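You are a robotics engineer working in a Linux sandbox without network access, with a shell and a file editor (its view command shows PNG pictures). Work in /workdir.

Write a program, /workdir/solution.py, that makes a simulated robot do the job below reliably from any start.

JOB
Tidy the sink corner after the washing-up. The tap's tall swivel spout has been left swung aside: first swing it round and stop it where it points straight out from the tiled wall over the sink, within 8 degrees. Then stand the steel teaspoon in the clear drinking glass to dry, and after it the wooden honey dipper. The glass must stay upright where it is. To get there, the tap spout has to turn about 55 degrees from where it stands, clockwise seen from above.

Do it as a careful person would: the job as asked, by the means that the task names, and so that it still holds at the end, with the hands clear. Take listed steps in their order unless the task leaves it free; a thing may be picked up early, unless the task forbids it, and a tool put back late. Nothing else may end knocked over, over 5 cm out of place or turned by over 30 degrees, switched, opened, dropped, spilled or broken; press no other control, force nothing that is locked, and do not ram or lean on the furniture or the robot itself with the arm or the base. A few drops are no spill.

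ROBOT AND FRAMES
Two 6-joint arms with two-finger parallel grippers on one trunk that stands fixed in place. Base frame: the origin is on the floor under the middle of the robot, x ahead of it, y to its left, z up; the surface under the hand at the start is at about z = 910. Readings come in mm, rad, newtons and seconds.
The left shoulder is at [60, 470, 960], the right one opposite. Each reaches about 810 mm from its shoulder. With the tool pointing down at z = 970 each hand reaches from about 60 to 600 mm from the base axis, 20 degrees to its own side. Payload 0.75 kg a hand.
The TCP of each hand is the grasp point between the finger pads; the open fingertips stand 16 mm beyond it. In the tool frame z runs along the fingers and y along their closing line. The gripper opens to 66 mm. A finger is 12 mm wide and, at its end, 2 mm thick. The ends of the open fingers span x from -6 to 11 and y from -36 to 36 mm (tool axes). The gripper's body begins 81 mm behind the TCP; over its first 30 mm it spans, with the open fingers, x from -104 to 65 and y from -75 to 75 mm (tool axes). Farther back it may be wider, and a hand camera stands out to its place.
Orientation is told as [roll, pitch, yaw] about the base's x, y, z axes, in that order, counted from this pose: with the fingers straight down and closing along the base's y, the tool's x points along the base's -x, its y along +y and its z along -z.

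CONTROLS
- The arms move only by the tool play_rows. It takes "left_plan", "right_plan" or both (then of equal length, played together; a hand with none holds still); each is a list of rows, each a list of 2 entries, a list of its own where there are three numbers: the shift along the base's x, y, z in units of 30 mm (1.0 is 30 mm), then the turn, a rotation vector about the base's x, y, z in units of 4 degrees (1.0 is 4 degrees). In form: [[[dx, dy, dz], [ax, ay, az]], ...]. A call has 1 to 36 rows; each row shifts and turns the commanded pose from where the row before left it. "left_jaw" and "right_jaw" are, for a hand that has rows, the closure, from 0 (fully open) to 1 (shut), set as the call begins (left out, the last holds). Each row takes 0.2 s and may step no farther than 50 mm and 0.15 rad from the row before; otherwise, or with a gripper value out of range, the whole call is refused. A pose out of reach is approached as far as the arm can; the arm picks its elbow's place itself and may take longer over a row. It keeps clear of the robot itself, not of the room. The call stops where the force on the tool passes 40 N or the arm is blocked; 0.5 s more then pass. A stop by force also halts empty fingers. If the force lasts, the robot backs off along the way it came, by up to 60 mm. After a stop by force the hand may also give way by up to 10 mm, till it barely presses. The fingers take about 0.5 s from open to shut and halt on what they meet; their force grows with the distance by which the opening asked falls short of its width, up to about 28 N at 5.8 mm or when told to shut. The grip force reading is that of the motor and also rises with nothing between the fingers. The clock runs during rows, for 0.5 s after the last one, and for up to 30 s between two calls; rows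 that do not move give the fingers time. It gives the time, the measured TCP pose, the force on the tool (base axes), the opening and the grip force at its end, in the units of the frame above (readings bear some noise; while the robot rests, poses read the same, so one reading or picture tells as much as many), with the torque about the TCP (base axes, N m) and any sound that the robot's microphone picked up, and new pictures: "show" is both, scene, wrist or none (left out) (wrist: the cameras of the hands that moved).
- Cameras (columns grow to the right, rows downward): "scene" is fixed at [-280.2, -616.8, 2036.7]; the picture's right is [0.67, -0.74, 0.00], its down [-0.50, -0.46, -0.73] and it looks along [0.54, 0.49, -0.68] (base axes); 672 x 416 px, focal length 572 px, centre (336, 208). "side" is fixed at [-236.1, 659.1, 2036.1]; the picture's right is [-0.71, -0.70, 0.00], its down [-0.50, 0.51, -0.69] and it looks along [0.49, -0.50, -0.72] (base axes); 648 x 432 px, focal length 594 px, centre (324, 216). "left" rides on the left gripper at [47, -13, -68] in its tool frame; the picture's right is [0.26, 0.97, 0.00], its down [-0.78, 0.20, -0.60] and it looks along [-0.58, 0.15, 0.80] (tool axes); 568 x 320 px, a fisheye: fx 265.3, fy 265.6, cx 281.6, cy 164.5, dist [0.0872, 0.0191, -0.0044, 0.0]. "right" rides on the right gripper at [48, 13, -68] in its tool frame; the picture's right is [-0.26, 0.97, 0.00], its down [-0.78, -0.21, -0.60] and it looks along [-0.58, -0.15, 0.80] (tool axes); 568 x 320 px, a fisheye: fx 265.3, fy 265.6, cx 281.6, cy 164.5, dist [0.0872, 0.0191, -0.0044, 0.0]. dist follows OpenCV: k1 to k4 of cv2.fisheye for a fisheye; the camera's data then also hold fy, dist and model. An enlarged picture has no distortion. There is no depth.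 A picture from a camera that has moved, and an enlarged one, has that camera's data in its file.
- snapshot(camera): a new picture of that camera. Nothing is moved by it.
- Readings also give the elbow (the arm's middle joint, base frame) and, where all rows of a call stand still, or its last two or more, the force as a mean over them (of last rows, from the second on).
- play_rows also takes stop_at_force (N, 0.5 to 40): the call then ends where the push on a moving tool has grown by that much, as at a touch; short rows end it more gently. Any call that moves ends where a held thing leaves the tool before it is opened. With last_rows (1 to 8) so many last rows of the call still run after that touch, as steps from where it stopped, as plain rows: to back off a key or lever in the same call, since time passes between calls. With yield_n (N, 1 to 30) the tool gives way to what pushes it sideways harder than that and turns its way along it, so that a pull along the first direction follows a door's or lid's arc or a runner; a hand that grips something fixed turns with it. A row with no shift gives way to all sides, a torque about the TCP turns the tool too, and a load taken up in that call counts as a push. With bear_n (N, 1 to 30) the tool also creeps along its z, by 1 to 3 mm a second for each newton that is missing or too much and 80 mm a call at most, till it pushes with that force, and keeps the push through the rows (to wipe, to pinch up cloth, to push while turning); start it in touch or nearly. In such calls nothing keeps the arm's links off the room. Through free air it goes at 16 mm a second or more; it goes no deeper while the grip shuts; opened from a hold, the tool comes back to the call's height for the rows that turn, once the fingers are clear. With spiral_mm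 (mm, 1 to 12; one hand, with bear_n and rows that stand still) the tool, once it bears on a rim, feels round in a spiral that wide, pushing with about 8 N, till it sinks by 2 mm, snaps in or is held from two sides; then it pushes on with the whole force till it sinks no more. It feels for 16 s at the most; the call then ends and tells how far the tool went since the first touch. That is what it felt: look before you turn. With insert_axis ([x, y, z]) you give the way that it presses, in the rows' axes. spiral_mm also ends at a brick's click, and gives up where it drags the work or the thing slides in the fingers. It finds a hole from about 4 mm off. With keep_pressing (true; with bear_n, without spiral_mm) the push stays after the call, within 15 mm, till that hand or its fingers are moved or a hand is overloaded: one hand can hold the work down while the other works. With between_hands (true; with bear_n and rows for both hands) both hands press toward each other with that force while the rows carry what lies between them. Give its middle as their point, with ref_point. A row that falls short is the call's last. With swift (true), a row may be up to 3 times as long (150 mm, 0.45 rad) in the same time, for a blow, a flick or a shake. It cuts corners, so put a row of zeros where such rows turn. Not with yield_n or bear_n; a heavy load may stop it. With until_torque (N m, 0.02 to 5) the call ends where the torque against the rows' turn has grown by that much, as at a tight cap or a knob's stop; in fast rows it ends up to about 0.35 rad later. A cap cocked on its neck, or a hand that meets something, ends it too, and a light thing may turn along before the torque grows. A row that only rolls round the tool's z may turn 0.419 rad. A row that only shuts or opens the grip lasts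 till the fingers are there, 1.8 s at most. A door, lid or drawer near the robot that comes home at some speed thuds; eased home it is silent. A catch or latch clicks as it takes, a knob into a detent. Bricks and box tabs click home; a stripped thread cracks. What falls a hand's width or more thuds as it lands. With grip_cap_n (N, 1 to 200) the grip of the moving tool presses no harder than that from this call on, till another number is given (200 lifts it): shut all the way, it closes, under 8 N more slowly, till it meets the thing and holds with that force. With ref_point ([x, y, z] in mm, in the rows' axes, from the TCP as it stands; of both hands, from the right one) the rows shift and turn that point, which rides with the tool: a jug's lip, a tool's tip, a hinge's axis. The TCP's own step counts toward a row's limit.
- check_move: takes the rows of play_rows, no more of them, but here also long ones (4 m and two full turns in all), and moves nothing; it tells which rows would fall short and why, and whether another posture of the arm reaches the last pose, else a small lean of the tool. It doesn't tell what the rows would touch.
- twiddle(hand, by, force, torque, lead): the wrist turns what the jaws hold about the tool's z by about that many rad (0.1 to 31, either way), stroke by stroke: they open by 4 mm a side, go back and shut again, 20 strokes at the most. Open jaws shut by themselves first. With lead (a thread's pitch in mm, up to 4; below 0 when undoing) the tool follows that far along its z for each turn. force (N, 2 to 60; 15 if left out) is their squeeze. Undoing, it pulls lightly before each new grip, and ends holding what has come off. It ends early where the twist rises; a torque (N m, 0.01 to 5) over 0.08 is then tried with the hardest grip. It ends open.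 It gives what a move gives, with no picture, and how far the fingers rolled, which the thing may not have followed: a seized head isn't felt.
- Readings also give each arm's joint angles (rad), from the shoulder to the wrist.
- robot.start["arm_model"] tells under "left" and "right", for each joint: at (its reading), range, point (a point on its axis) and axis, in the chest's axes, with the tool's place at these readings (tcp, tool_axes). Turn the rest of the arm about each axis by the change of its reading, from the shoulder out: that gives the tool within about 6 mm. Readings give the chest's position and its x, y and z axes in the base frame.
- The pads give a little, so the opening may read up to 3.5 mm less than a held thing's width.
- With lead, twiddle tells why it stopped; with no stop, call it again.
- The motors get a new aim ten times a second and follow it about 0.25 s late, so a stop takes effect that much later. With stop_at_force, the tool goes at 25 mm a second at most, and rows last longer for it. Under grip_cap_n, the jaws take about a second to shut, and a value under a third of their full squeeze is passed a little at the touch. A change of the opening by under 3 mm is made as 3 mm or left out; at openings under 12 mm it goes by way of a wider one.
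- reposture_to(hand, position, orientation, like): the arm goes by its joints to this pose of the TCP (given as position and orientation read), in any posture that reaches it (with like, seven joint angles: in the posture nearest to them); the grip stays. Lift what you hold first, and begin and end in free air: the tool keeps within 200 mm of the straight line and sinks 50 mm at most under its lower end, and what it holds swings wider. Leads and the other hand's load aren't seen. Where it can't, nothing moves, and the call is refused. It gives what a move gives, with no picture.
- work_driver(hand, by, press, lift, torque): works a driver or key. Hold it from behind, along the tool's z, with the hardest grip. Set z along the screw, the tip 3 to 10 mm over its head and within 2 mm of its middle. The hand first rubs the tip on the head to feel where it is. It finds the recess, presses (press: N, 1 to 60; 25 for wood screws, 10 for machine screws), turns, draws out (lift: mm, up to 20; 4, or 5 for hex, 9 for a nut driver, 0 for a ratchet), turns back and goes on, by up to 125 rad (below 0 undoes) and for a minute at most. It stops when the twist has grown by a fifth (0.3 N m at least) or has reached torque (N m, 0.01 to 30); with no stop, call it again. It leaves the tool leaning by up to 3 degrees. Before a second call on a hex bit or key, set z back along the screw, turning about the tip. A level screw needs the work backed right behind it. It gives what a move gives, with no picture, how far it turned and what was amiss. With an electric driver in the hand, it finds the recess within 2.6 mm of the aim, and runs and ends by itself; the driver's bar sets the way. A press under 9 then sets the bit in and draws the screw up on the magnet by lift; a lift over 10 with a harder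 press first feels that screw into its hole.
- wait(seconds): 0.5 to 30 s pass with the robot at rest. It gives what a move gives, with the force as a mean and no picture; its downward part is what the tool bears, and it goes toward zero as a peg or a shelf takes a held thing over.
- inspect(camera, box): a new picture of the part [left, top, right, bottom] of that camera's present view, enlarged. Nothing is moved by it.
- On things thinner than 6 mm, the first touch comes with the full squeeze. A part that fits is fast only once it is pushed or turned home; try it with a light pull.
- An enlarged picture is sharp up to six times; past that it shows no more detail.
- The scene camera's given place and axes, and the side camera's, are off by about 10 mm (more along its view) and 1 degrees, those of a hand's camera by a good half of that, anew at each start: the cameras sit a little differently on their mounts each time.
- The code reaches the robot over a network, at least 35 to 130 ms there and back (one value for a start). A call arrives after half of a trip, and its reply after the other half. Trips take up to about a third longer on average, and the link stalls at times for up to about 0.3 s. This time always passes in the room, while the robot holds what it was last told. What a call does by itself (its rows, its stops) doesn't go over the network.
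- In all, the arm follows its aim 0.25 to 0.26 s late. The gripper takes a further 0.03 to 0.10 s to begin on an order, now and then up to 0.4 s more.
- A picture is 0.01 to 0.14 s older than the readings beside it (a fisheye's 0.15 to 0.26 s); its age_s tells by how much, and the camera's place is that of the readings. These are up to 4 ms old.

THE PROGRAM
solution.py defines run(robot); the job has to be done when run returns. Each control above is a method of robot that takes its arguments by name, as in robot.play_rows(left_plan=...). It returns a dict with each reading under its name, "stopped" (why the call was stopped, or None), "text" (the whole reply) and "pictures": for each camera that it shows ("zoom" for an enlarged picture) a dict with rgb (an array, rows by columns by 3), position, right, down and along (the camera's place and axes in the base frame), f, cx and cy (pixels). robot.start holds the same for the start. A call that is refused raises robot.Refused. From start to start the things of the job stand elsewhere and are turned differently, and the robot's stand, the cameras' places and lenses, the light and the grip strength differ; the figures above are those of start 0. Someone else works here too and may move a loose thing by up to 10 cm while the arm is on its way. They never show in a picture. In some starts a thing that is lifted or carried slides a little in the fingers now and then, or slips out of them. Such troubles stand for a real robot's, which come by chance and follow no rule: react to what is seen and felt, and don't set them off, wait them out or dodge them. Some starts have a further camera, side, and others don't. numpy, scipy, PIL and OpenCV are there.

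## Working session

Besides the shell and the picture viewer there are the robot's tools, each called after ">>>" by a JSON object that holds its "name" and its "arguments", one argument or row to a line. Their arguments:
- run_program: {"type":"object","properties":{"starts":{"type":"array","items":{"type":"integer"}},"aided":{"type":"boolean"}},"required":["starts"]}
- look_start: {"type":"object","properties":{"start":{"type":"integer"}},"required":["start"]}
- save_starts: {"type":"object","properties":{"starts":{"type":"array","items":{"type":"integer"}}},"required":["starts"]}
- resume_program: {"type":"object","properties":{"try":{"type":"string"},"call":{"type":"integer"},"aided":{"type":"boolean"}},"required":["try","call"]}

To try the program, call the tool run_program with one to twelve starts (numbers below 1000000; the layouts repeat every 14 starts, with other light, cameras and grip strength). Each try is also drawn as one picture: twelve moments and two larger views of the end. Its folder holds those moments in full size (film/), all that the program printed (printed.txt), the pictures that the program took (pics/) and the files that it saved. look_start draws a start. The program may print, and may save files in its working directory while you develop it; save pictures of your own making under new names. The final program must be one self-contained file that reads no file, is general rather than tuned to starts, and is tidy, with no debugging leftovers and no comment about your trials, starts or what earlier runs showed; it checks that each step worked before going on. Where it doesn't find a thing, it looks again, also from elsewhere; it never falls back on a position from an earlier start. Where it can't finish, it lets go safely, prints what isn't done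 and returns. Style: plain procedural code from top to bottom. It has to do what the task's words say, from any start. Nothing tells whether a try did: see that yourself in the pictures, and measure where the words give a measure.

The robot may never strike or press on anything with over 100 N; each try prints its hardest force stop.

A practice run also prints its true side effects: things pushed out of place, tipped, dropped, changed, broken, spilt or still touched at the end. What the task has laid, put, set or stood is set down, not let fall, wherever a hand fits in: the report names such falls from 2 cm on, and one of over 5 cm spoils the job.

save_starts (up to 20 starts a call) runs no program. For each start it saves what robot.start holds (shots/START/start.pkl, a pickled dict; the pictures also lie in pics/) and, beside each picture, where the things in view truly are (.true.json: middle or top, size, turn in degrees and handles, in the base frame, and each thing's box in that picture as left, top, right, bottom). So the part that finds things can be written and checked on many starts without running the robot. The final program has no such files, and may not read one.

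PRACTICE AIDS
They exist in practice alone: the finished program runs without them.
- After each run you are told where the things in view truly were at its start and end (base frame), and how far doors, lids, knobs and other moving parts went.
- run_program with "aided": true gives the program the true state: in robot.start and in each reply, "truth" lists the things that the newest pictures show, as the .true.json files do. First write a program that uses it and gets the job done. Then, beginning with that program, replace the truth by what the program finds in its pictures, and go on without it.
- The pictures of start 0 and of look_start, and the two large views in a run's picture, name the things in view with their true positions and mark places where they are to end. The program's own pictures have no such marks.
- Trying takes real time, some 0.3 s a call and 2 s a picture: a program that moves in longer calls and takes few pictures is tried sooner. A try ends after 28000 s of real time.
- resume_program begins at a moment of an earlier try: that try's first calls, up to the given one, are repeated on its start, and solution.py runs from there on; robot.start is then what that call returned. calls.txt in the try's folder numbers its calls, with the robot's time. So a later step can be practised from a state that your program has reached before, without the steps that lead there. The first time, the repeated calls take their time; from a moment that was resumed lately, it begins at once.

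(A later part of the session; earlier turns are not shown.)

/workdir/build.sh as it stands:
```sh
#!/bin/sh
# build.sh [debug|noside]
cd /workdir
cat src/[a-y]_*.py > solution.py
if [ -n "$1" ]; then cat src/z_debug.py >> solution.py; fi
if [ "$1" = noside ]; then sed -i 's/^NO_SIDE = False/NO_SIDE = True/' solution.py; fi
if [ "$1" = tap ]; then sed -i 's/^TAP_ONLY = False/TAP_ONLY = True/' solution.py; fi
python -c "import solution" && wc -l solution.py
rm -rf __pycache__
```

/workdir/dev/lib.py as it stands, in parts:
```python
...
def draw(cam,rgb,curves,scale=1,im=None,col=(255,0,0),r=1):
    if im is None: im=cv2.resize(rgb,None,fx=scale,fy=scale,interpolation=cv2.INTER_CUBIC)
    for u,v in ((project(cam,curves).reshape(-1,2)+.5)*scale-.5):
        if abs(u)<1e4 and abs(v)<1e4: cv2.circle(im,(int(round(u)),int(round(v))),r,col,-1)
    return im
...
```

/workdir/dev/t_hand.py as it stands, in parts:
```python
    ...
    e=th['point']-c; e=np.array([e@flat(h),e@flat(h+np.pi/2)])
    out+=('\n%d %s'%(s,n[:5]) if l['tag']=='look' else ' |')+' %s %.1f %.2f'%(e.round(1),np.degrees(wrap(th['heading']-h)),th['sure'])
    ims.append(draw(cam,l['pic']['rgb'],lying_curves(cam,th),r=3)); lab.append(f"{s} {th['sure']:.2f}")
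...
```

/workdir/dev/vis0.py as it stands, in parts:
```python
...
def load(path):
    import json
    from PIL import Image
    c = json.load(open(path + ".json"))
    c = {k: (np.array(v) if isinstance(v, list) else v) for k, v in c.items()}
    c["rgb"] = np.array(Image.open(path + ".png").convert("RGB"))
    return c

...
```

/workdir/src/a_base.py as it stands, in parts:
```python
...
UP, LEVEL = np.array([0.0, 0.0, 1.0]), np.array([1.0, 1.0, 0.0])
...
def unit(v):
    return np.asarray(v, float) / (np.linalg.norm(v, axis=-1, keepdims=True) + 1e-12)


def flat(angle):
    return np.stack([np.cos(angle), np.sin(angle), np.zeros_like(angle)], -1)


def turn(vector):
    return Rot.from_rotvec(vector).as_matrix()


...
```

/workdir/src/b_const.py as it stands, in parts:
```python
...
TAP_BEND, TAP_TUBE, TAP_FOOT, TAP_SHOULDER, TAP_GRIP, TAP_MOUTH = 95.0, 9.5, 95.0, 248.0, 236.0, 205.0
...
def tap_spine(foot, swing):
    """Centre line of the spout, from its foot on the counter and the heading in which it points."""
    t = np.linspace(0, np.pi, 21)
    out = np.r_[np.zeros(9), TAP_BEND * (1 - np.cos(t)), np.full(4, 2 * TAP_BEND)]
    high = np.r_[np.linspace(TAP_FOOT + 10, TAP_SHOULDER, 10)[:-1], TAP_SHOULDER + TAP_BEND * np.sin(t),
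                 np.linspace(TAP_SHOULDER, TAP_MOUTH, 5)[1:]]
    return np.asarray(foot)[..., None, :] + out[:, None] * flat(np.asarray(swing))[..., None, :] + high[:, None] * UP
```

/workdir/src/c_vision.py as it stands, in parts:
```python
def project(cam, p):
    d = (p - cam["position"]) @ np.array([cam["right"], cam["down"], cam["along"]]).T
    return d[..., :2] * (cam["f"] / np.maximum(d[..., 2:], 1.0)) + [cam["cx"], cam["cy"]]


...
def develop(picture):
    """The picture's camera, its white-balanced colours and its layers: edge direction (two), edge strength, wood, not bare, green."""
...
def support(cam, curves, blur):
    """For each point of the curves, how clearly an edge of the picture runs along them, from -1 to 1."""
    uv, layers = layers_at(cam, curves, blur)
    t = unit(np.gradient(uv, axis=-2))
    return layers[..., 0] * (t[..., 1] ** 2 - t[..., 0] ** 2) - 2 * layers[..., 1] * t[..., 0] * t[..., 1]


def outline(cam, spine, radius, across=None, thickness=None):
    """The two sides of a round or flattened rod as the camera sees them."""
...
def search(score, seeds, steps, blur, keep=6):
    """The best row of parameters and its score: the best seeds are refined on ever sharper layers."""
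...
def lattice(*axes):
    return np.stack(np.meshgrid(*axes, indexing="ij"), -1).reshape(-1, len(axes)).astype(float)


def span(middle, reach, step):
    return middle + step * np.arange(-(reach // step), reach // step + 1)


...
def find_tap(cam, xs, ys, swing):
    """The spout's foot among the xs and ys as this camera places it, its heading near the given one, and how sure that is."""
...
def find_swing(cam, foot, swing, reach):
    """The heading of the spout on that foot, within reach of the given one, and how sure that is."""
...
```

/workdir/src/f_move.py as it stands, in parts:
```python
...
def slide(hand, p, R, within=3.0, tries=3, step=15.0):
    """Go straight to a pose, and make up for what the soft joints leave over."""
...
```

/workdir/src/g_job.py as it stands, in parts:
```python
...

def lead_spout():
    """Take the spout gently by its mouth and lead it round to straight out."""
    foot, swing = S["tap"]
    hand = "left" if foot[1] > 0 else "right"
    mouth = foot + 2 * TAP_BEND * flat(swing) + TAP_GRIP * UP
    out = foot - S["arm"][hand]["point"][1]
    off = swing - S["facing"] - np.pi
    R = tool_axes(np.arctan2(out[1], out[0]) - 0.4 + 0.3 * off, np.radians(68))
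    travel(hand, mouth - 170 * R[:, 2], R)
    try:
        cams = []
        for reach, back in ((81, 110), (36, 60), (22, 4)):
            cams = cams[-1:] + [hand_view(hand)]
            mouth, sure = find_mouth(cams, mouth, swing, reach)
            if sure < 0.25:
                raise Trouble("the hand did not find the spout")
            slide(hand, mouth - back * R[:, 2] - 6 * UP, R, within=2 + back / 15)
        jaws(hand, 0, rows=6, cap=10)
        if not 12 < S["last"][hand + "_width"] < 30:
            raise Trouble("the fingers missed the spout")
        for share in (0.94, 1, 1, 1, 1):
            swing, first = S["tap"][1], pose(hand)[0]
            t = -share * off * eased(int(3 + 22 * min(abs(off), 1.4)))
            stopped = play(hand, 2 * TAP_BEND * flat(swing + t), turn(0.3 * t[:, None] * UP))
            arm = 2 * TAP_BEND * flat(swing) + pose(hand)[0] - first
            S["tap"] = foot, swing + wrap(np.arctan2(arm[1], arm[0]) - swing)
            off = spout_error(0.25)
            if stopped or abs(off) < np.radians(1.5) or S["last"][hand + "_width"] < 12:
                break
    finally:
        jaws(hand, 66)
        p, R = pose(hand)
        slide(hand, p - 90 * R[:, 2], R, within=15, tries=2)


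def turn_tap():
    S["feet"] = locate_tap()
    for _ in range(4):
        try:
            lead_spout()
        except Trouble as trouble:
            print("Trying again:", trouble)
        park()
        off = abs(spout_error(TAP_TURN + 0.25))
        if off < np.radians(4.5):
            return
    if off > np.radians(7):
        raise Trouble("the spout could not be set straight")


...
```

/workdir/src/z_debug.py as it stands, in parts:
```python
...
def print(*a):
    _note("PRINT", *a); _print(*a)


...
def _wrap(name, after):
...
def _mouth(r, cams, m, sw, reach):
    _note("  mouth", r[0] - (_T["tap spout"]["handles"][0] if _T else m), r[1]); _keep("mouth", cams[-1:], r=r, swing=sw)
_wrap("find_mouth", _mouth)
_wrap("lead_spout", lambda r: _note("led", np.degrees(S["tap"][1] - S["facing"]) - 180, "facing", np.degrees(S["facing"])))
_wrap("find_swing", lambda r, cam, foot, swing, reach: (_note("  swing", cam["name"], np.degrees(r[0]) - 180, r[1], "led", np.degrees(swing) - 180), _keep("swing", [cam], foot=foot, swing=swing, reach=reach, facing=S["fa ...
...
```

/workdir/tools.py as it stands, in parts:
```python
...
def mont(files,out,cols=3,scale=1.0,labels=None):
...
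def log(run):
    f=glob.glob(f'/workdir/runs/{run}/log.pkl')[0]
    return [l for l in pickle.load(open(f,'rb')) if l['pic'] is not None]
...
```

```bash
cd /workdir; cut -c1-150 runs/011_start5/notes.txt | head -50; grep -h mouth runs/011_start{10,14,13,26}/notes.txt; cat > dev/t_mouth.py <<'E'
exec(open('/workdir/dev/lib.py').read())
def L(run): return pickle.load(open(f'/workdir/runs/{run}/log.pkl','rb'))
def cam_of(d): 
    d=dict(d); d['rgb']=cv2.imdecode(d['jpg'],1)[...,::-1].copy(); return dict(develop(d),name=d['name'])
if __name__=='__main__':
    ims=[]
    for l in [l for l in L(sys.argv[1]) if l['tag']=='mouth'][:6]:
        c=cam_of(l['cams'][0]); m=l['r'][0]; sw=l['swing']
        ims.append(draw(c,c['rgb'],outline(c,tap_spine(m-2*TAP_BEND*flat(sw)-TAP_GRIP*UP,sw),TAP_TUBE),r=2))
    tools.mont(ims,'pics/m.png',3,1)
E
python dev/t_mouth.py 011_start5
```

```text
    0 #4   tap scene [777.7 338.5 920.2] 233.34 0.70
    0 #9   tap scene [776.  338.5 922.2] 234.35 0.66
    0 #9   tap side [775.  360.7 914.1] 232.63 0.63
    0 #10   tap side [776.3 363.8 910.5] 233.04 0.65
    9 #12   mouth [-22.8  14.8  -9. ] 0.63
   12 #14   mouth [-19.8  13.6  -9.7] 0.44
   14 #16   mouth [-17.1  16.2 -13.2] 0.46
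   22 #19   shut 0.00 23.20
   28 #22 PRINT Trying again: the fingers missed the spout
   32 #29   swing scene 55.42 0.64 led 53.70
   32 #30   swing side 54.30 0.64 led 53.70
   32 #30 SPOUT 55.21 true 56.10
   38 #33   mouth [-19.7  15.1 -10.5] 0.63
   40 #35   mouth [-12.2  15.1 -10.5] 0.50
   43 #37   mouth [-8.5 16.9 -9.3] 0.49
   52 #41   shut 22.60 9.00
   54 #42 STOPPED stopped in row 6 (left hand): the held thing left the tool; the commanded pose is now the measured one [('left', [-3.7, 1.0, -1.7], 
   54 #47   swing scene 51.93 0.63 led 46.10
   54 #48   swing side 50.52 0.66 led 46.10
   54 #48 SPOUT 51.57 true 52.50
   59 #50 led 51.57 facing -0.35
   64 #57   swing scene 51.89 0.65 led 51.22
   64 #58   swing side 50.58 0.64 led 51.22
   64 #58 SPOUT 51.59 true 52.50
   69 #60   mouth [-23.1  14.4  -9.5] 0.63
   71 #62   mouth [-15.2  17.7 -10.2] 0.47
   73 #64   mouth [-11.3  17.  -10.2] 0.50
   81 #67   shut 22.30 8.30
   83 #68 STOPPED stopped in row 5 (left hand): the held thing left the tool; the commanded pose is now the measured one [('left', [-1.9, -0.3, -1.8],
   83 #73   swing scene 52.36 0.60 led 46.69
   83 #74   swing side 51.00 0.68 led 46.69
   83 #74 SPOUT 52.04 true 53.10
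   88 #76 led 52.04 facing -0.35
   92 #83   swing scene 52.29 0.64 led 51.68
   92 #84   swing side 51.10 0.66 led 51.68
   92 #84 SPOUT 52.04 true 53.10
   98 #86   mouth [-23.8  14.8 -10. ] 0.67
  100 #88   mouth [-18.4  18.6 -12.2] 0.47
  102 #90   mouth [-11.9  17.  -11. ] 0.47
  109 #92   shut 21.90 8.50
  111 #93 STOPPED stopped in row 4 (left hand): the held thing left the tool; the commanded pose is now the measured one [('left', [-1.6, 0.8, -1.4], 
  111 #98   swing scene 53.86 0.62 led 49.27
  111 #99   swing side 52.38 0.66 led 49.27
  111 #99 SPOUT 53.47 true 54.40
  116 #101 led 53.47 facing -0.35
  121 #108   swing scene 53.84 0.65 led 53.12
  121 #109   swing side 52.48 0.65 led 53.12
  121 #109 SPOUT 53.51 true 54.40
  121 #109 PRINT Gave up: the spout could not be set straight
  121 #109 PRINT Not done: swing the spout straight out; stand the teaspoon in the glass; stand the honey dipper in the glass
    9 #11   mouth [-14.1   1.9   1.6] 0.64
   11 #13   mouth [-4.6 -1.9  0.5] 0.61
   15 #16   mouth [-10.7  -0.7  -2.7] 0.53
    9 #9   mouth [24.2  2.6  6.6] 0.56
   11 #11   mouth [25.6  0.4  7.8] 0.47
   13 #13   mouth [18.8  0.8  7.8] 0.41
    8 #10   mouth [-5.5  2.4  1.1] 0.66
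   10 #12   mouth [-8.   2.  -0.8] 0.43
   12 #14   mouth [ 0.5  9.  -3.1] 0.49
    9 #11   mouth [-7.5  8.3 -0.9] 0.58
   11 #13   mouth [-5.4  6.5 -2.4] 0.52
   13 #15   mouth [-2.8  4.  -3.6] 0.44
```

View /workdir/pics/m.png

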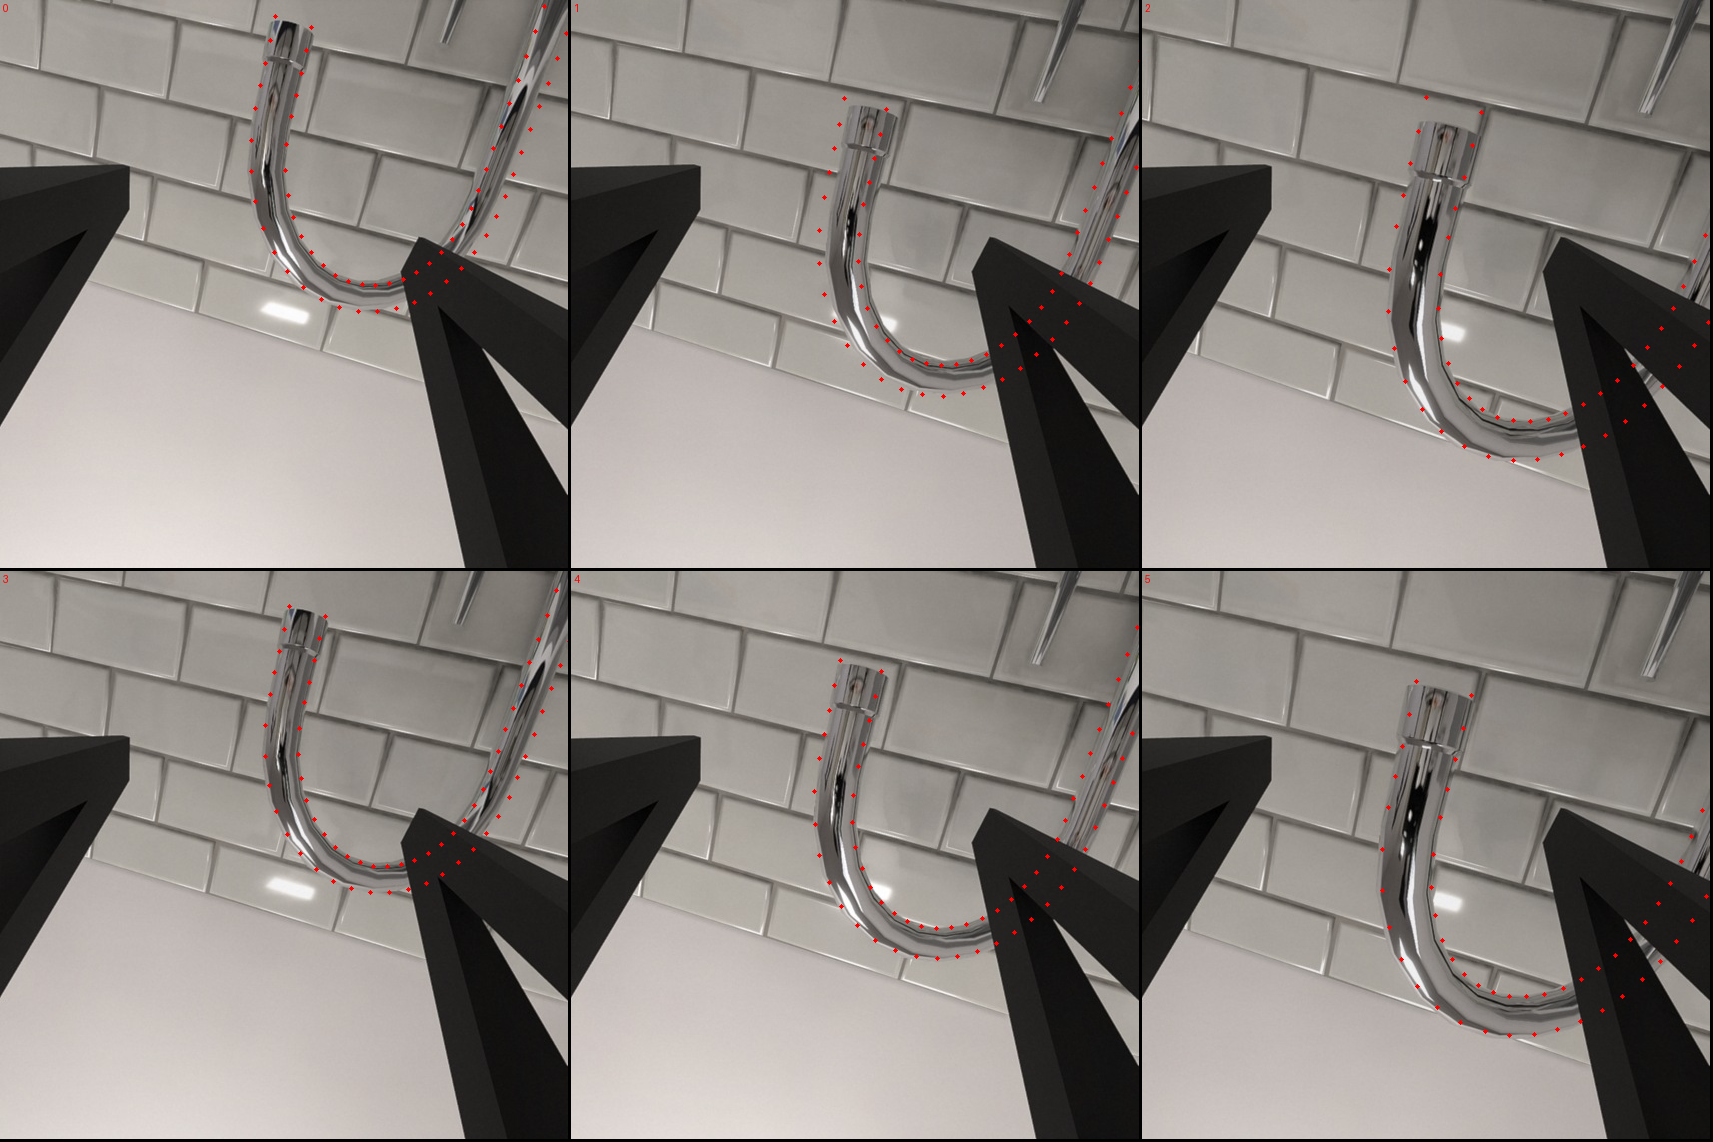

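```bash
cd /workdir; cat > dev/t_mouth2.py <<'E'
__name__='x'
exec(open('/workdir/dev/t_mouth.py').read())
from scipy.optimize import minimize
def model(m,sw,tilt,bend=95,shoulder=248):
    t = np.linspace(0, np.pi, 21)
    out = np.r_[np.zeros(9), bend * (1 - np.cos(t)), np.full(4, 2 * bend)]-2*bend
    high = np.r_[np.linspace(105, shoulder, 10)[:-1], shoulder + bend * np.sin(t), np.linspace(shoulder, TAP_MOUTH, 5)[1:]]-TAP_GRIP
    sp=out[:,None]*flat(sw)[:,None]+high[:,None]*UP
    return m[:,None]+sp@turn(np.c_[tilt,np.zeros(len(m))]).transpose(0,2,1)
def fit(c,m,sw,rad,free,**k):
    def score(rows,blur):
        cur=outline(c,model(m+rows[:,:3],sw+rows[:,3],rows[:,4:],**k),rad)
        uv=project(c,cur); iv=((uv>0)&(uv<568)).all(-1).sum((1,2))
        return support(c,cur,blur).sum((1,2))/np.maximum(0.7*iv+0.3*68,30)-(rows[:,3]/0.7)**2-(rows[:,4:]**2).sum(1)/0.5**2
    return search(score,lattice(*[span(0,24,4)]*3,[0],[0],[0]),[4,4,4,0.04,0.04*free,0.04*free],2,keep=4)
data=[]
for s in (5,10,14,13,26,30):
    ls=[l for l in L(f'011_start{s}') if l['tag']=='mouth'][:3]
    data.append([(cam_of(l['cams'][0]),l['r'][0],l['swing'],np.array(l['T']['tap spout']['handles'][0])) for l in ls])
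for rad,free in ((9.5,0),(9.5,1),(10.3,1),(11,1),(11.7,1)):
    print(rad,free); tot=[]
    for d in data:
        out=[]
        for c,m,sw,T in d:
            row,v=fit(c,m,sw,rad,free); e=m+row[:3]-T; a=unit((m-c['position'])*LEVEL); tot.append(v)
            out.append('%5.0f %4.0f %4.0f t%3.0f%3.0f %.2f'%(e@a,e@np.cross(UP,a),e[2],*np.degrees(row[4:]),v))
        print('   ',' | '.join(out))
    print('   mean',np.reshape(tot,(-1,3)).mean(0))
E
python dev/t_mouth2.py
```

```text
9.5 0
      -18    9   -7 t  0  0 0.64 |   -10   13  -10 t  0  0 0.51 |    -1   15   -4 t  0  0 0.48
       -6   -3    1 t  0  0 0.72 |    -4   -2   -0 t  0  0 0.65 |    10   -0    9 t  0  0 0.47
       16    9    6 t  0  0 0.57 |    -1    4   -2 t  0  0 0.51 |    29    7   15 t  0  0 0.48
        1    3    3 t  0  0 0.63 |     5   10   -0 t  0  0 0.56 |    10   11    2 t  0  0 0.49
        7    7    1 t  0  0 0.63 |    21    6    5 t  0  0 0.57 |    12    3    1 t  0  0 0.45
        8    9   -3 t  0  0 0.52 |     2    9   -6 t  0  0 0.49 |    22    8    6 t  0  0 0.42
   mean [0.62 0.55 0.47]
9.5 1
      -10   11   -9 t  1 -0 0.70 |    -2   16   -8 t  3  1 0.57 |    -6   16   -8 t  2  1 0.50
       -4   -4    0 t -0 -1 0.73 |    -5   -2   -1 t  0  0 0.64 |    11    0    9 t -0 -1 0.51
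        2    8   -0 t  3  0 0.65 |    -3    4   -1 t  0  1 0.52 |    29    6   19 t -3 -0 0.50
        0    2    2 t -1 -1 0.67 |    25   11    6 t  1  1 0.57 |    16   11    7 t -1  1 0.51
       12    7    4 t  0  2 0.65 |     8    5   -3 t  1 -1 0.60 |     4    3   -2 t  2  2 0.51
       10   12   -5 t  4  1 0.55 |     7   10   -0 t  0  3 0.54 |    16    8    2 t  3  2 0.47
   mean [0.66 0.57 0.5 ]
10.3 1
       -1   11   -5 t  1  1 0.68 |    -1   15   -8 t  2  0 0.56 |    -1   16    1 t  0  3 0.49
       -1   -3    1 t -1 -1 0.73 |    11   -2    7 t -3  1 0.65 |    16   -0    9 t  0 -1 0.51
        7    7   -1 t  2 -1 0.62 |     5    5    3 t -1  2 0.52 |    13    4    3 t  2  1 0.50
       22    4    9 t -2  1 0.64 |    18   11    3 t  0 -1 0.57 |    17   10    7 t -2  0 0.54
       15    7    4 t -0  2 0.63 |    17    5    6 t -1  1 0.58 |    10    3    0 t  1  2 0.48
       14    9   -4 t  1  0 0.52 |    -1    9   -6 t  1  1 0.51 |    16    8    1 t  2  1 0.44
   mean [0.64 0.56 0.49]
11 1
       -1    9   -2 t -1  3 0.63 |     1   16   -4 t  0  1 0.53 |    14   16    5 t -2 -2 0.43
       12   -2    8 t -2  0 0.70 |    16   -2    7 t -1  0 0.62 |    18   -1    9 t -0 -1 0.51
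       33    8   10 t -1  0 0.53 |    36    7    7 t  1 -1 0.50 |    26    4   13 t -0  1 0.53
       26    2    8 t -2 -1 0.62 |    21   10    6 t -2 -1 0.58 |    23   10   11 t -3  0 0.53
        5    6    2 t -0  0 0.57 |    22   13    6 t  0  1 0.44 |    30    3    9 t -2 -3 0.46
       16    8    0 t  1  3 0.48 |    43   11    7 t -1 -2 0.52 |    26    8    5 t  2  1 0.47
   mean [0.59 0.53 0.49]
11.7 1
        4    9   -2 t -2 -0 0.57 |    -4    1   14 t  0  1 0.40 |    10   15    3 t -1 -2 0.40
        0   -4    5 t -2 -0 0.57 |    14    1    8 t -1  1 0.57 |    24   -1   11 t -2 -3 0.42
       37    7   16 t -5 -1 0.50 |    38    7    9 t -0 -2 0.49 |    30    5   14 t -1  0 0.50
       28    2    9 t -1 -2 0.57 |    22   10    6 t -2 -1 0.54 |    25    8    0 t -1 -1 0.41
       22   -6    4 t  1  1 0.45 |     7   -5   24 t -2  1 0.42 |    30    4    8 t -2 -3 0.40
       -8   -9  -25 t  0 -0 0.38 |    42   12    7 t -2 -2 0.49 |    25    8    3 t  2  0 0.42
   mean [0.51 0.49 0.43]
```

```bash
cd /workdir; cat > dev/t_swing.py <<'E'
__name__='x'
exec(open('/workdir/dev/t_mouth.py').read())
data=[]
for f in sorted(glob.glob('runs/011_start*')):
    ls=L(f.split('/')[1])
    for name in ('scene','side'):
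        first=[l for l in ls if l['tag']=='tap' and l['cams'][0]['name']==name]
        later=[l for l in ls if l['tag']=='swing' and l['cams'][0]['name']==name][:5]
        if len(first)<2: print('missing',f,name); continue
        data.append((f,name,cam_of(first[-1]['cams'][0]),first[0]['r'][0],[(cam_of(l['cams'][0]),l['swing'],l['reach'],l['T']['tap spout']['now'],l['facing']) for l in later]))
for TAP_TUBE in (9.5,10.0):
    errs=[]
    for f,name,c0,f0,later in data:
        foot,h,v=find_tap(c0,span(f0[0],30,6),span(f0[1],30,6),np.radians(235))
        out=[]
        for c,sw,reach,now,fc in later:
            a,v2=find_swing(c,foot,sw,reach); e=np.degrees(a-fc)-180-now; out.append('%s%5.1f(%.2f)'%('g' if reach<.3 else 'F',e,v2))
            if v2>0.38: errs.append(e)
        if TAP_TUBE==10: print(f[-7:],name,foot.round(),'%.1f %.2f'%(np.degrees(h)-235,v),*out)
    print(TAP_TUBE,np.mean(errs),np.std(errs),np.abs(errs).max(),len(errs))
E
python dev/t_swing.py
```

```text
9.5 -0.31514936168751834 1.241575475616394 3.3331400438500625 70
_start1 scene [796. 351. 908.] 0.8 0.69 g -0.4(0.42) F -0.3(0.52)
_start1 side [787. 346. 906.] 0.6 0.76 g  0.3(0.35) F  0.2(0.63)
start10 scene [836. 385. 906.] -4.0 0.56 g -2.7(0.56) g -3.0(0.59) g -3.7(0.58) F -3.2(0.61)
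start10 side [780. 342. 920.] -1.1 0.70 g  0.2(0.56) g -0.5(0.54) g  0.3(0.51) F -0.3(0.55)
start13 scene [789. 396. 901.] 1.0 0.72 g -1.3(0.42) g -1.7(0.42) F -1.3(0.49)
start13 side [786. 388. 912.] 0.3 0.60 g  0.9(0.56) g  0.8(0.54) F  1.5(0.53)
start14 scene [813. 294. 905.] -1.4 0.51 g -0.5(0.50) g -0.3(0.50) g -0.3(0.48) g -0.4(0.47) F -0.8(0.54)
start14 side [780. 286. 899.] -0.6 0.71 g  0.2(0.47) g  0.1(0.45) g  1.6(0.45) g -0.2(0.47) F  1.3(0.60)
start15 scene [775. 342. 915.] 0.4 0.65 g  0.4(0.57) F  0.5(0.67)
start15 side [783. 344. 911.] 1.1 0.72 g -0.9(0.57) F  0.1(0.67)
start20 scene [793. 335. 924.] -0.3 0.69 g -0.1(0.40) g  1.1(0.37) F  0.3(0.50)
start20 side [791. 362. 919.] -0.6 0.68 g  0.1(0.62) g -2.3(0.65) F -1.6(0.64)
start26 scene [798. 352. 917.] 0.3 0.53 g  0.2(0.42) F -0.8(0.46)
start26 side [788. 342. 915.] -0.5 0.72 g -2.8(0.49) F -2.3(0.49)
start27 scene [776. 406. 905.] 0.3 0.70 g  0.5(0.27) F  0.2(0.43)
start27 side [777. 397. 917.] 1.1 0.58 g  0.9(0.51) F  0.5(0.59)
start28 scene [789. 307. 891.] 1.6 0.53 g  0.8(0.41) F -0.3(0.57)
start28 side [774. 298. 918.] 0.8 0.65 g  2.4(0.41) F -0.4(0.58)
start30 scene [755. 302. 916.] 1.4 0.68 g  4.4(0.58) g  6.5(0.55) g  3.0(0.58) F  4.2(0.59)
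start30 side [787. 343. 914.] -1.1 0.66 g  0.7(0.52) g  0.5(0.48) g  0.4(0.51) F  0.2(0.53)
start33 scene [763. 344. 906.] 1.0 0.56 g  2.5(0.55) F  1.1(0.65)
start33 side [780. 345. 919.] 0.5 0.67 g -0.8(0.55) F -0.5(0.61)
_start5 scene [777. 323. 911.] -1.0 0.65 F -0.9(0.61) g -1.1(0.62) F -0.9(0.64) g -1.2(0.60) F -1.0(0.62)
_start5 side [772. 350. 917.] 0.0 0.67 F  0.5(0.64) g  0.6(0.68) F  0.5(0.67) g  0.5(0.69) F  0.2(0.67)
10.0 0.0007885445842400007 1.656190798413817 6.462438982878984 69
```

```bash
cd /workdir; cat > dev/sub.py <<'E'
def sub(f,a,b):
    f='/workdir/src/'+f if '/' not in f else f
    s=open(f).read(); assert s.count(a)==1,(f,a,s.count(a)); open(f,'w').write(s.replace(a,b))
E
python - <<'E'
exec(open('dev/sub.py').read())
sub('g_job.py','''def lead_spout():
    """Take the spout gently by its mouth and lead it round to straight out."""''','''def lead_spout(depth):
    """Take the spout gently by its mouth, that deep between the fingers, and lead it round to straight out."""''')
sub('g_job.py','(22, 4)):','(22, -depth)):')
sub('g_job.py','within=2 + back / 15)','within=3 + back / 20)')
sub('g_job.py','slide(hand, p - 90 * R[:, 2], R, within=15, tries=2)','slide(hand, p - 105 * R[:, 2], R, within=15, tries=2)')
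sub('g_job.py','''    for _ in range(4):
        try:
            lead_spout()''','''    for depth in (14, 22, 10, 28):
        try:
            lead_spout(depth)''')
sub('z_debug.py','_wrap("lead_spout", lambda r:','_wrap("lead_spout", lambda r, depth:')
E
./build.sh debug
```

```text
1386 solution.py
```

>>> {"name": "run_program", "arguments": {
  "starts": [5,6,8,9,10,11,12,13,3,4],
  "aided": true
}}

```text
start 5: the program ran to its end; ended at 629 s after 447 calls; force stops 2, the hardest at 40 N; side effects: none; picture: runs/012_start5/film.png
truly, at the start (base frame, mm): tap spout middle [733.0, 281.0, 1182.0], turned to 55.0 degrees (shut 0.0, open 60.0); teaspoon middle [307.0, -153.0, 917.0], turned -40.0 degrees; tumbler middle [548.0, -1.0, 956.0], turned -61.0 degrees; honey dipper middle [512.0, -223.0, 922.0], turned 176.0 degrees; tea towel middle [488.0, -373.0, 913.0], its own corners [[313.0, -271.0, 911.0], [316.0, -276.0, 913.0], [322.0, -274.0, 914.0], [327.0, -274.0, 916.0]], 27% lying open; mini oven temperature dial middle [411.0, 784.0, 1102.0], turned to 0.0 degrees (shut 0.0, open 270.0); mini oven timer dial middle [411.0, 784.0, 1004.0], turned to 0.0 degrees (shut 0.0, open 270.0)
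truly, at the end (base frame, mm): tap spout middle [700.0, 344.0, 1182.0], turned to 0.6 degrees (shut 0.0, open 60.0); teaspoon middle [558.0, 4.0, 977.0], turned -152.0 degrees; tumbler middle [547.0, -1.0, 956.0], turned -60.0 degrees; honey dipper middle [529.0, 23.0, 989.0], turned -33.0 degrees; tea towel middle [488.0, -373.0, 913.0], its own corners [[313.0, -271.0, 911.0], [316.0, -276.0, 913.0], [322.0, -274.0, 914.0], [327.0, -274.0, 916.0]], 27% lying open; mini oven temperature dial middle [411.0, 784.0, 1102.0], turned to 0.0 degrees (shut 0.0, open 270.0); mini oven timer dial middle [411.0, 784.0, 1004.0], turned to 0.0 degrees (shut 0.0, open 270.0)
truly, parts that move: tap spout turns from 0 (shut) to 60 (open) degrees: 55 at the start, -3.9 to 55.1 on the way, 0.6 at the end; mini oven temperature dial turns from 0 (shut) to 270 (open) degrees: 0 at the start, 0 to 0 on the way, 0 at the end; mini oven timer dial turns from 0 (shut) to 270 (open) degrees: 0 at the start, 0 to 0 on the way, 0 at the end; tap lever turns from 0 (shut) to 40 (open) degrees: 0 at the start, 0 to 0 on the way, 0 at the end; washing-up liquid pump slides from 0 (shut) to 13 (open) mm: -0 at the start, -0 to -0 on the way, -0 at the end
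Trying again: the fingers missed the teaspoon
Trying again: the fingers missed the teaspoon
Done.

start 6: the program ran to its end; ended at 403 s after 292 calls; force stops 0; side effects: none; picture: runs/012_start6/film.png
truly, at the start (base frame, mm): tap spout middle [733.0, 281.0, 1182.0], turned to 55.0 degrees (shut 0.0, open 60.0); teaspoon middle [314.0, -37.0, 917.0], turned -123.0 degrees; tumbler middle [569.0, 3.0, 956.0], turned -81.0 degrees; honey dipper middle [474.0, -196.0, 922.0], turned 6.0 degrees; tea towel middle [488.0, -373.0, 913.0], its own corners [[313.0, -271.0, 911.0], [316.0, -276.0, 913.0], [322.0, -274.0, 914.0], [327.0, -274.0, 916.0]], 27% lying open; mini oven temperature dial middle [411.0, 784.0, 1102.0], turned to 0.0 degrees (shut 0.0, open 270.0); mini oven timer dial middle [411.0, 784.0, 1004.0], turned to 0.0 degrees (shut 0.0, open 270.0)
truly, at the end (base frame, mm): tap spout middle [700.0, 345.0, 1182.0], turned to -0.1 degrees (shut 0.0, open 60.0); teaspoon middle [573.0, -9.0, 978.0], turned 144.0 degrees; tumbler middle [565.0, 3.0, 956.0], turned -85.0 degrees; honey dipper middle [551.0, 5.0, 979.0], turned 10.0 degrees; tea towel middle [488.0, -373.0, 913.0], its own corners [[313.0, -271.0, 911.0], [316.0, -276.0, 913.0], [322.0, -274.0, 914.0], [327.0, -274.0, 916.0]], 27% lying open; mini oven temperature dial middle [411.0, 784.0, 1102.0], turned to 0.0 degrees (shut 0.0, open 270.0); mini oven timer dial middle [411.0, 784.0, 1004.0], turned to 0.0 degrees (shut 0.0, open 270.0)
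truly, parts that move: tap spout turns from 0 (shut) to 60 (open) degrees: 55 at the start, -0.4 to 55 on the way, -0.1 at the end; mini oven temperature dial turns from 0 (shut) to 270 (open) degrees: 0 at the start, 0 to 0 on the way, 0 at the end; mini oven timer dial turns from 0 (shut) to 270 (open) degrees: 0 at the start, 0 to 0 on the way, 0 at the end; tap lever turns from 0 (shut) to 40 (open) degrees: 0 at the start, 0 to 0 on the way, 0 at the end; washing-up liquid pump slides from 0 (shut) to 13 (open) mm: -0 at the start, -0 to -0 on the way, -0 at the end
Done.

start 8: the program did not end by itself; ended at 81 s after 71 calls; force stops 0; side effects: none; picture: runs/012_start8/film.png
truly, at the start (base frame, mm): tap spout middle [733.0, 231.0, 1182.0], turned to 55.0 degrees (shut 0.0, open 60.0); teaspoon middle [294.0, -25.0, 917.0], turned 6.0 degrees; tumbler middle [455.0, -24.0, 956.0], turned 44.0 degrees; honey dipper middle [399.0, -233.0, 922.0], turned 50.0 degrees; mini oven temperature dial middle [411.0, 733.0, 1102.0], turned to 0.0 degrees (shut 0.0, open 270.0); tea towel middle [488.0, -423.0, 913.0], its own corners [[313.0, -321.0, 911.0], [316.0, -326.0, 913.0], [322.0, -324.0, 914.0], [327.0, -324.0, 916.0]], 27% lying open; mini oven timer dial middle [411.0, 733.0, 1004.0], turned to 0.0 degrees (shut 0.0, open 270.0)
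truly, at the end (base frame, mm): tap spout middle [700.0, 293.0, 1182.0], turned to 1.7 degrees (shut 0.0, open 60.0); teaspoon middle [305.0, -90.0, 917.0], turned -5.0 degrees; tumbler middle [455.0, -24.0, 956.0], turned 44.0 degrees; honey dipper middle [399.0, -233.0, 922.0], turned 50.0 degrees; mini oven temperature dial middle [411.0, 733.0, 1102.0], turned to 0.0 degrees (shut 0.0, open 270.0); tea towel middle [488.0, -423.0, 913.0], its own corners [[313.0, -321.0, 911.0], [316.0, -326.0, 913.0], [322.0, -324.0, 914.0], [327.0, -324.0, 916.0]], 27% lying open; mini oven timer dial middle [411.0, 733.0, 1004.0], turned to 0.0 degrees (shut 0.0, open 270.0)
truly, parts that move: tap spout turns from 0 (shut) to 60 (open) degrees: 55 at the start, 1.7 to 55 on the way, 1.7 at the end; mini oven temperature dial turns from 0 (shut) to 270 (open) degrees: 0 at the start, 0 to 0 on the way, 0 at the end; mini oven timer dial turns from 0 (shut) to 270 (open) degrees: 0 at the start, 0 to 0 on the way, 0 at the end; tap lever turns from 0 (shut) to 40 (open) degrees: 0 at the start, 0 to 0 on the way, 0 at the end; washing-up liquid pump slides from 0 (shut) to 13 (open) mm: -0 at the start, -0 to -0 on the way, -0 at the end
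Trying again: the teaspoon is not under the fingers

start 9: the simulator could not run this start; take another

start 10: the program did not end by itself; ended at 114 s after 85 calls; force stops 0; side effects: teaspoon is still touched; picture: runs/012_start10/film.png
truly, at the start (base frame, mm): tap spout middle [733.0, 281.0, 1182.0], turned to 55.0 degrees (shut 0.0, open 60.0); teaspoon middle [282.0, -126.0, 917.0], turned 4.0 degrees; tumbler middle [484.0, -88.0, 956.0], turned 82.0 degrees; honey dipper middle [452.0, -167.0, 922.0], turned 173.0 degrees; tea towel middle [488.0, -373.0, 913.0], its own corners [[313.0, -271.0, 911.0], [316.0, -276.0, 913.0], [322.0, -274.0, 914.0], [327.0, -274.0, 916.0]], 27% lying open; mini oven temperature dial middle [411.0, 784.0, 1102.0], turned to 0.0 degrees (shut 0.0, open 270.0); mini oven timer dial middle [411.0, 784.0, 1004.0], turned to 0.0 degrees (shut 0.0, open 270.0)
truly, at the end (base frame, mm): tap spout middle [700.0, 346.0, 1182.0], turned to -0.4 degrees (shut 0.0, open 60.0); teaspoon middle [488.0, -80.0, 1136.0], turned -109.0 degrees; tumbler middle [484.0, -88.0, 956.0], turned 82.0 degrees; honey dipper middle [452.0, -167.0, 922.0], turned 173.0 degrees; washing-up liquid pump middle [753.0, -195.0, 1059.0], slid to -0.0 (shut 0.0, open 13.0); sponge middle [708.0, -55.0, 926.0]; washing-up liquid bottle middle [768.0, -195.0, 968.0], turned -90.0 degrees; tea towel middle [488.0, -373.0, 913.0], its own corners [[313.0, -271.0, 911.0], [316.0, -276.0, 913.0], [322.0, -274.0, 914.0], [327.0, -274.0, 916.0]], 27% lying open; tap lever middle [778.0, 285.0, 982.0], turned to 0.0 degrees (shut 0.0, open 40.0)
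truly, parts that move: tap spout turns from 0 (shut) to 60 (open) degrees: 55 at the start, -1.6 to 55 on the way, -0.4 at the end; mini oven temperature dial turns from 0 (shut) to 270 (open) degrees: 0 at the start, 0 to 0 on the way, 0 at the end; mini oven timer dial turns from 0 (shut) to 270 (open) degrees: 0 at the start, 0 to 0 on the way, 0 at the end; tap lever turns from 0 (shut) to 40 (open) degrees: 0 at the start, 0 to 0 on the way, 0 at the end; washing-up liquid pump slides from 0 (shut) to 13 (open) mm: -0 at the start, -0 to -0 on the way, -0 at the end; sink unit cupboard door turns from 0 (shut) to 94 (open) degrees: 0 at the start, 0 to 0 on the way, 0 at the end

start 11: the program did not end by itself; ended at 69 s after 58 calls; force stops 0; side effects: none; picture: runs/012_start11/film.png
truly, at the start (base frame, mm): tap spout middle [733.0, 281.0, 1182.0], turned to 55.0 degrees (shut 0.0, open 60.0); teaspoon middle [369.0, -137.0, 917.0], turned -169.0 degrees; tumbler middle [352.0, 31.0, 956.0], turned 19.0 degrees; honey dipper middle [521.0, -162.0, 922.0], turned -134.0 degrees; tea towel middle [488.0, -373.0, 913.0], its own corners [[313.0, -271.0, 911.0], [316.0, -276.0, 913.0], [322.0, -274.0, 914.0], [327.0, -274.0, 916.0]], 27% lying open; mini oven timer dial middle [411.0, 784.0, 1004.0], turned to 0.0 degrees (shut 0.0, open 270.0)
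truly, at the end (base frame, mm): tap spout middle [700.0, 343.0, 1182.0], turned to 1.1 degrees (shut 0.0, open 60.0); teaspoon middle [312.0, -202.0, 917.0], turned -158.0 degrees; tumbler middle [352.0, 31.0, 956.0], turned 19.0 degrees; honey dipper middle [521.0, -162.0, 922.0], turned -134.0 degrees; tea towel middle [488.0, -373.0, 913.0], its own corners [[313.0, -271.0, 911.0], [316.0, -276.0, 913.0], [322.0, -274.0, 914.0], [327.0, -274.0, 916.0]], 27% lying open; mini oven timer dial middle [411.0, 784.0, 1004.0], turned to 0.0 degrees (shut 0.0, open 270.0)
truly, parts that move: tap spout turns from 0 (shut) to 60 (open) degrees: 55 at the start, 1.1 to 55 on the way, 1.1 at the end; mini oven timer dial turns from 0 (shut) to 270 (open) degrees: 0 at the start, 0 to 0 on the way, 0 at the end; tap lever turns from 0 (shut) to 40 (open) degrees: 0 at the start, 0 to 0 on the way, 0 at the end; washing-up liquid pump slides from 0 (shut) to 13 (open) mm: -0 at the start, -0 to -0 on the way, -0 at the end; mini oven temperature dial turns from 0 (shut) to 270 (open) degrees: 0 at the start, 0 to 0 on the way, 0 at the end
Trying again: the teaspoon is not under the fingers

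start 12: the program ran to its end; ended at 422 s after 279 calls; force stops 0; side effects: none; picture: runs/012_start12/film.png
truly, at the start (base frame, mm): tap spout middle [733.0, 281.0, 1182.0], turned to 55.0 degrees (shut 0.0, open 60.0); teaspoon middle [362.0, -90.0, 917.0], turned -177.0 degrees; tumbler middle [507.0, 24.0, 956.0], turned 116.0 degrees; honey dipper middle [548.0, -193.0, 922.0], turned 38.0 degrees; tea towel middle [488.0, -373.0, 913.0], its own corners [[313.0, -271.0, 911.0], [316.0, -276.0, 913.0], [322.0, -274.0, 914.0], [327.0, -274.0, 916.0]], 27% lying open; mini oven temperature dial middle [411.0, 784.0, 1102.0], turned to 0.0 degrees (shut 0.0, open 270.0); mini oven timer dial middle [411.0, 784.0, 1004.0], turned to 0.0 degrees (shut 0.0, open 270.0)
truly, at the end (base frame, mm): tap spout middle [700.0, 345.0, 1182.0], turned to 0.3 degrees (shut 0.0, open 60.0); teaspoon middle [521.0, 23.0, 977.0], turned 161.0 degrees; tumbler middle [507.0, 24.0, 956.0], turned 116.0 degrees; honey dipper middle [528.0, 4.0, 991.0], turned 155.0 degrees; tea towel middle [488.0, -373.0, 913.0], its own corners [[313.0, -271.0, 911.0], [316.0, -276.0, 913.0], [322.0, -274.0, 914.0], [327.0, -274.0, 916.0]], 27% lying open; mini oven temperature dial middle [411.0, 784.0, 1102.0], turned to 0.0 degrees (shut 0.0, open 270.0); mini oven timer dial middle [411.0, 784.0, 1004.0], turned to 0.0 degrees (shut 0.0, open 270.0)
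truly, parts that move: tap spout turns from 0 (shut) to 60 (open) degrees: 55 at the start, 0.3 to 55.1 on the way, 0.3 at the end; mini oven temperature dial turns from 0 (shut) to 270 (open) degrees: 0 at the start, 0 to 0 on the way, 0 at the end; mini oven timer dial turns from 0 (shut) to 270 (open) degrees: 0 at the start, 0 to 0 on the way, 0 at the end; tap lever turns from 0 (shut) to 40 (open) degrees: 0 at the start, 0 to 0 on the way, 0 at the end; washing-up liquid pump slides from 0 (shut) to 13 (open) mm: -0 at the start, -0 to -0 on the way, -0 at the end
Done.

start 13: the program ran to its end; ended at 432 s after 325 calls; force stops 0; side effects: none; picture: runs/012_start13/film.png
truly, at the start (base frame, mm): tap spout middle [733.0, 331.0, 1182.0], turned to 55.0 degrees (shut 0.0, open 60.0); teaspoon middle [292.0, -1.0, 917.0], turned -129.0 degrees; tumbler middle [586.0, 61.0, 956.0], turned -44.0 degrees; honey dipper middle [508.0, -103.0, 922.0], turned 108.0 degrees; tea towel middle [488.0, -323.0, 913.0], its own corners [[313.0, -221.0, 911.0], [316.0, -226.0, 913.0], [322.0, -224.0, 914.0], [327.0, -224.0, 916.0]], 27% lying open; mini oven timer dial middle [411.0, 833.0, 1004.0], turned to 0.0 degrees (shut 0.0, open 270.0)
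truly, at the end (base frame, mm): tap spout middle [700.0, 395.0, 1182.0], turned to 0.1 degrees (shut 0.0, open 60.0); teaspoon middle [566.0, 81.0, 986.0], turned -37.0 degrees; tumbler middle [585.0, 61.0, 956.0], turned -45.0 degrees; honey dipper middle [557.0, 46.0, 988.0], turned -2.0 degrees; tea towel middle [488.0, -323.0, 913.0], its own corners [[313.0, -221.0, 911.0], [316.0, -226.0, 913.0], [322.0, -224.0, 914.0], [327.0, -224.0, 916.0]], 27% lying open; mini oven timer dial middle [411.0, 833.0, 1004.0], turned to 0.0 degrees (shut 0.0, open 270.0)
truly, parts that move: tap spout turns from 0 (shut) to 60 (open) degrees: 55 at the start, -1.4 to 55 on the way, 0.1 at the end; mini oven timer dial turns from 0 (shut) to 270 (open) degrees: 0 at the start, 0 to 0 on the way, 0 at the end; tap lever turns from 0 (shut) to 40 (open) degrees: 0 at the start, 0 to 0 on the way, 0 at the end; washing-up liquid pump slides from 0 (shut) to 13 (open) mm: -0 at the start, -0 to -0 on the way, -0 at the end; mini oven temperature dial turns from 0 (shut) to 270 (open) degrees: 0 at the start, 0 to 0 on the way, 0 at the end
Trying again: the teaspoon is not under the fingers
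Done.

start 3: the simulator could not run this start; take another

start 4: the simulator could not run this start; take another
```

```bash
cd /workdir; free -m; nproc; cat /sys/fs/cgroup/memory.max /sys/fs/cgroup/memory.peak /sys/fs/cgroup/memory.events 2>/dev/null; df -h /workdir /tmp | cat; du -sh runs; for s in 8 10 11; do ls runs/012_start$s; cat runs/012_start$s/printed.txt; tail -2 runs/012_start$s/calls.txt; done; ls runs | tail -12; grep -h END runs/012*/notes.txt | cut -c1-40; ps aux --sort=-rss | head -5
```

```text
               total        used        free      shared  buff/cache   available
Mem:            3984         368        3471          13         370        3616
Swap:              0           0           0
2
Filesystem      Size  Used Avail Use% Mounted on
/dev/vda        252G  3.5G   78G   5% /
/dev/vda        252G  3.5G   78G   5% /
1.9G	runs
calls.txt
film
film.png
pics
printed.txt
solution.py
Trying again: the teaspoon is not under the fingers
70 80.6 s inspect
71 81.3 s inspect
calls.txt
film
film.png
pics
printed.txt
solution.py
84 108.1 s play_rows
85 113.5 s play_rows
calls.txt
film
film.png
pics
printed.txt
solution.py
Trying again: the teaspoon is not under the fingers
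57 68.5 s inspect
58 68.7 s inspect
011_start33
011_start5
012_start10
012_start11
012_start12
012_start13
012_start3
012_start4
012_start5
012_start6
012_start8
012_start9
  422 #279 END real 2348 s true [14. -1.
  432 #325 END real 2463 s true [-19.  2
  629 #447 END real 2702 s true [11.  5.
  403 #292 END real 2334 s true [  8. -1
USER       PID %CPU %MEM    VSZ   RSS TTY      STAT START   TIME COMMAND
root         1  0.6  0.3  65844 13372 ?        S<Ll 09:07   1:30 /process_api --firecracker-init --addr 0.0.0.0:2024 --max-ws-buffer-size 32768 --block-local-connections --log-vsock-port 5002 --control-vsock-port 5001 --listen-vsock-port 2024 --tcp-readiness-only --auth-required
agent     2391  0.0  0.1   7112  4204 ?        R    12:55   0:00 ps aux --sort=-rss
agent     2392  0.0  0.0   7696  3292 ?        S    12:55   0:00 head -5
```

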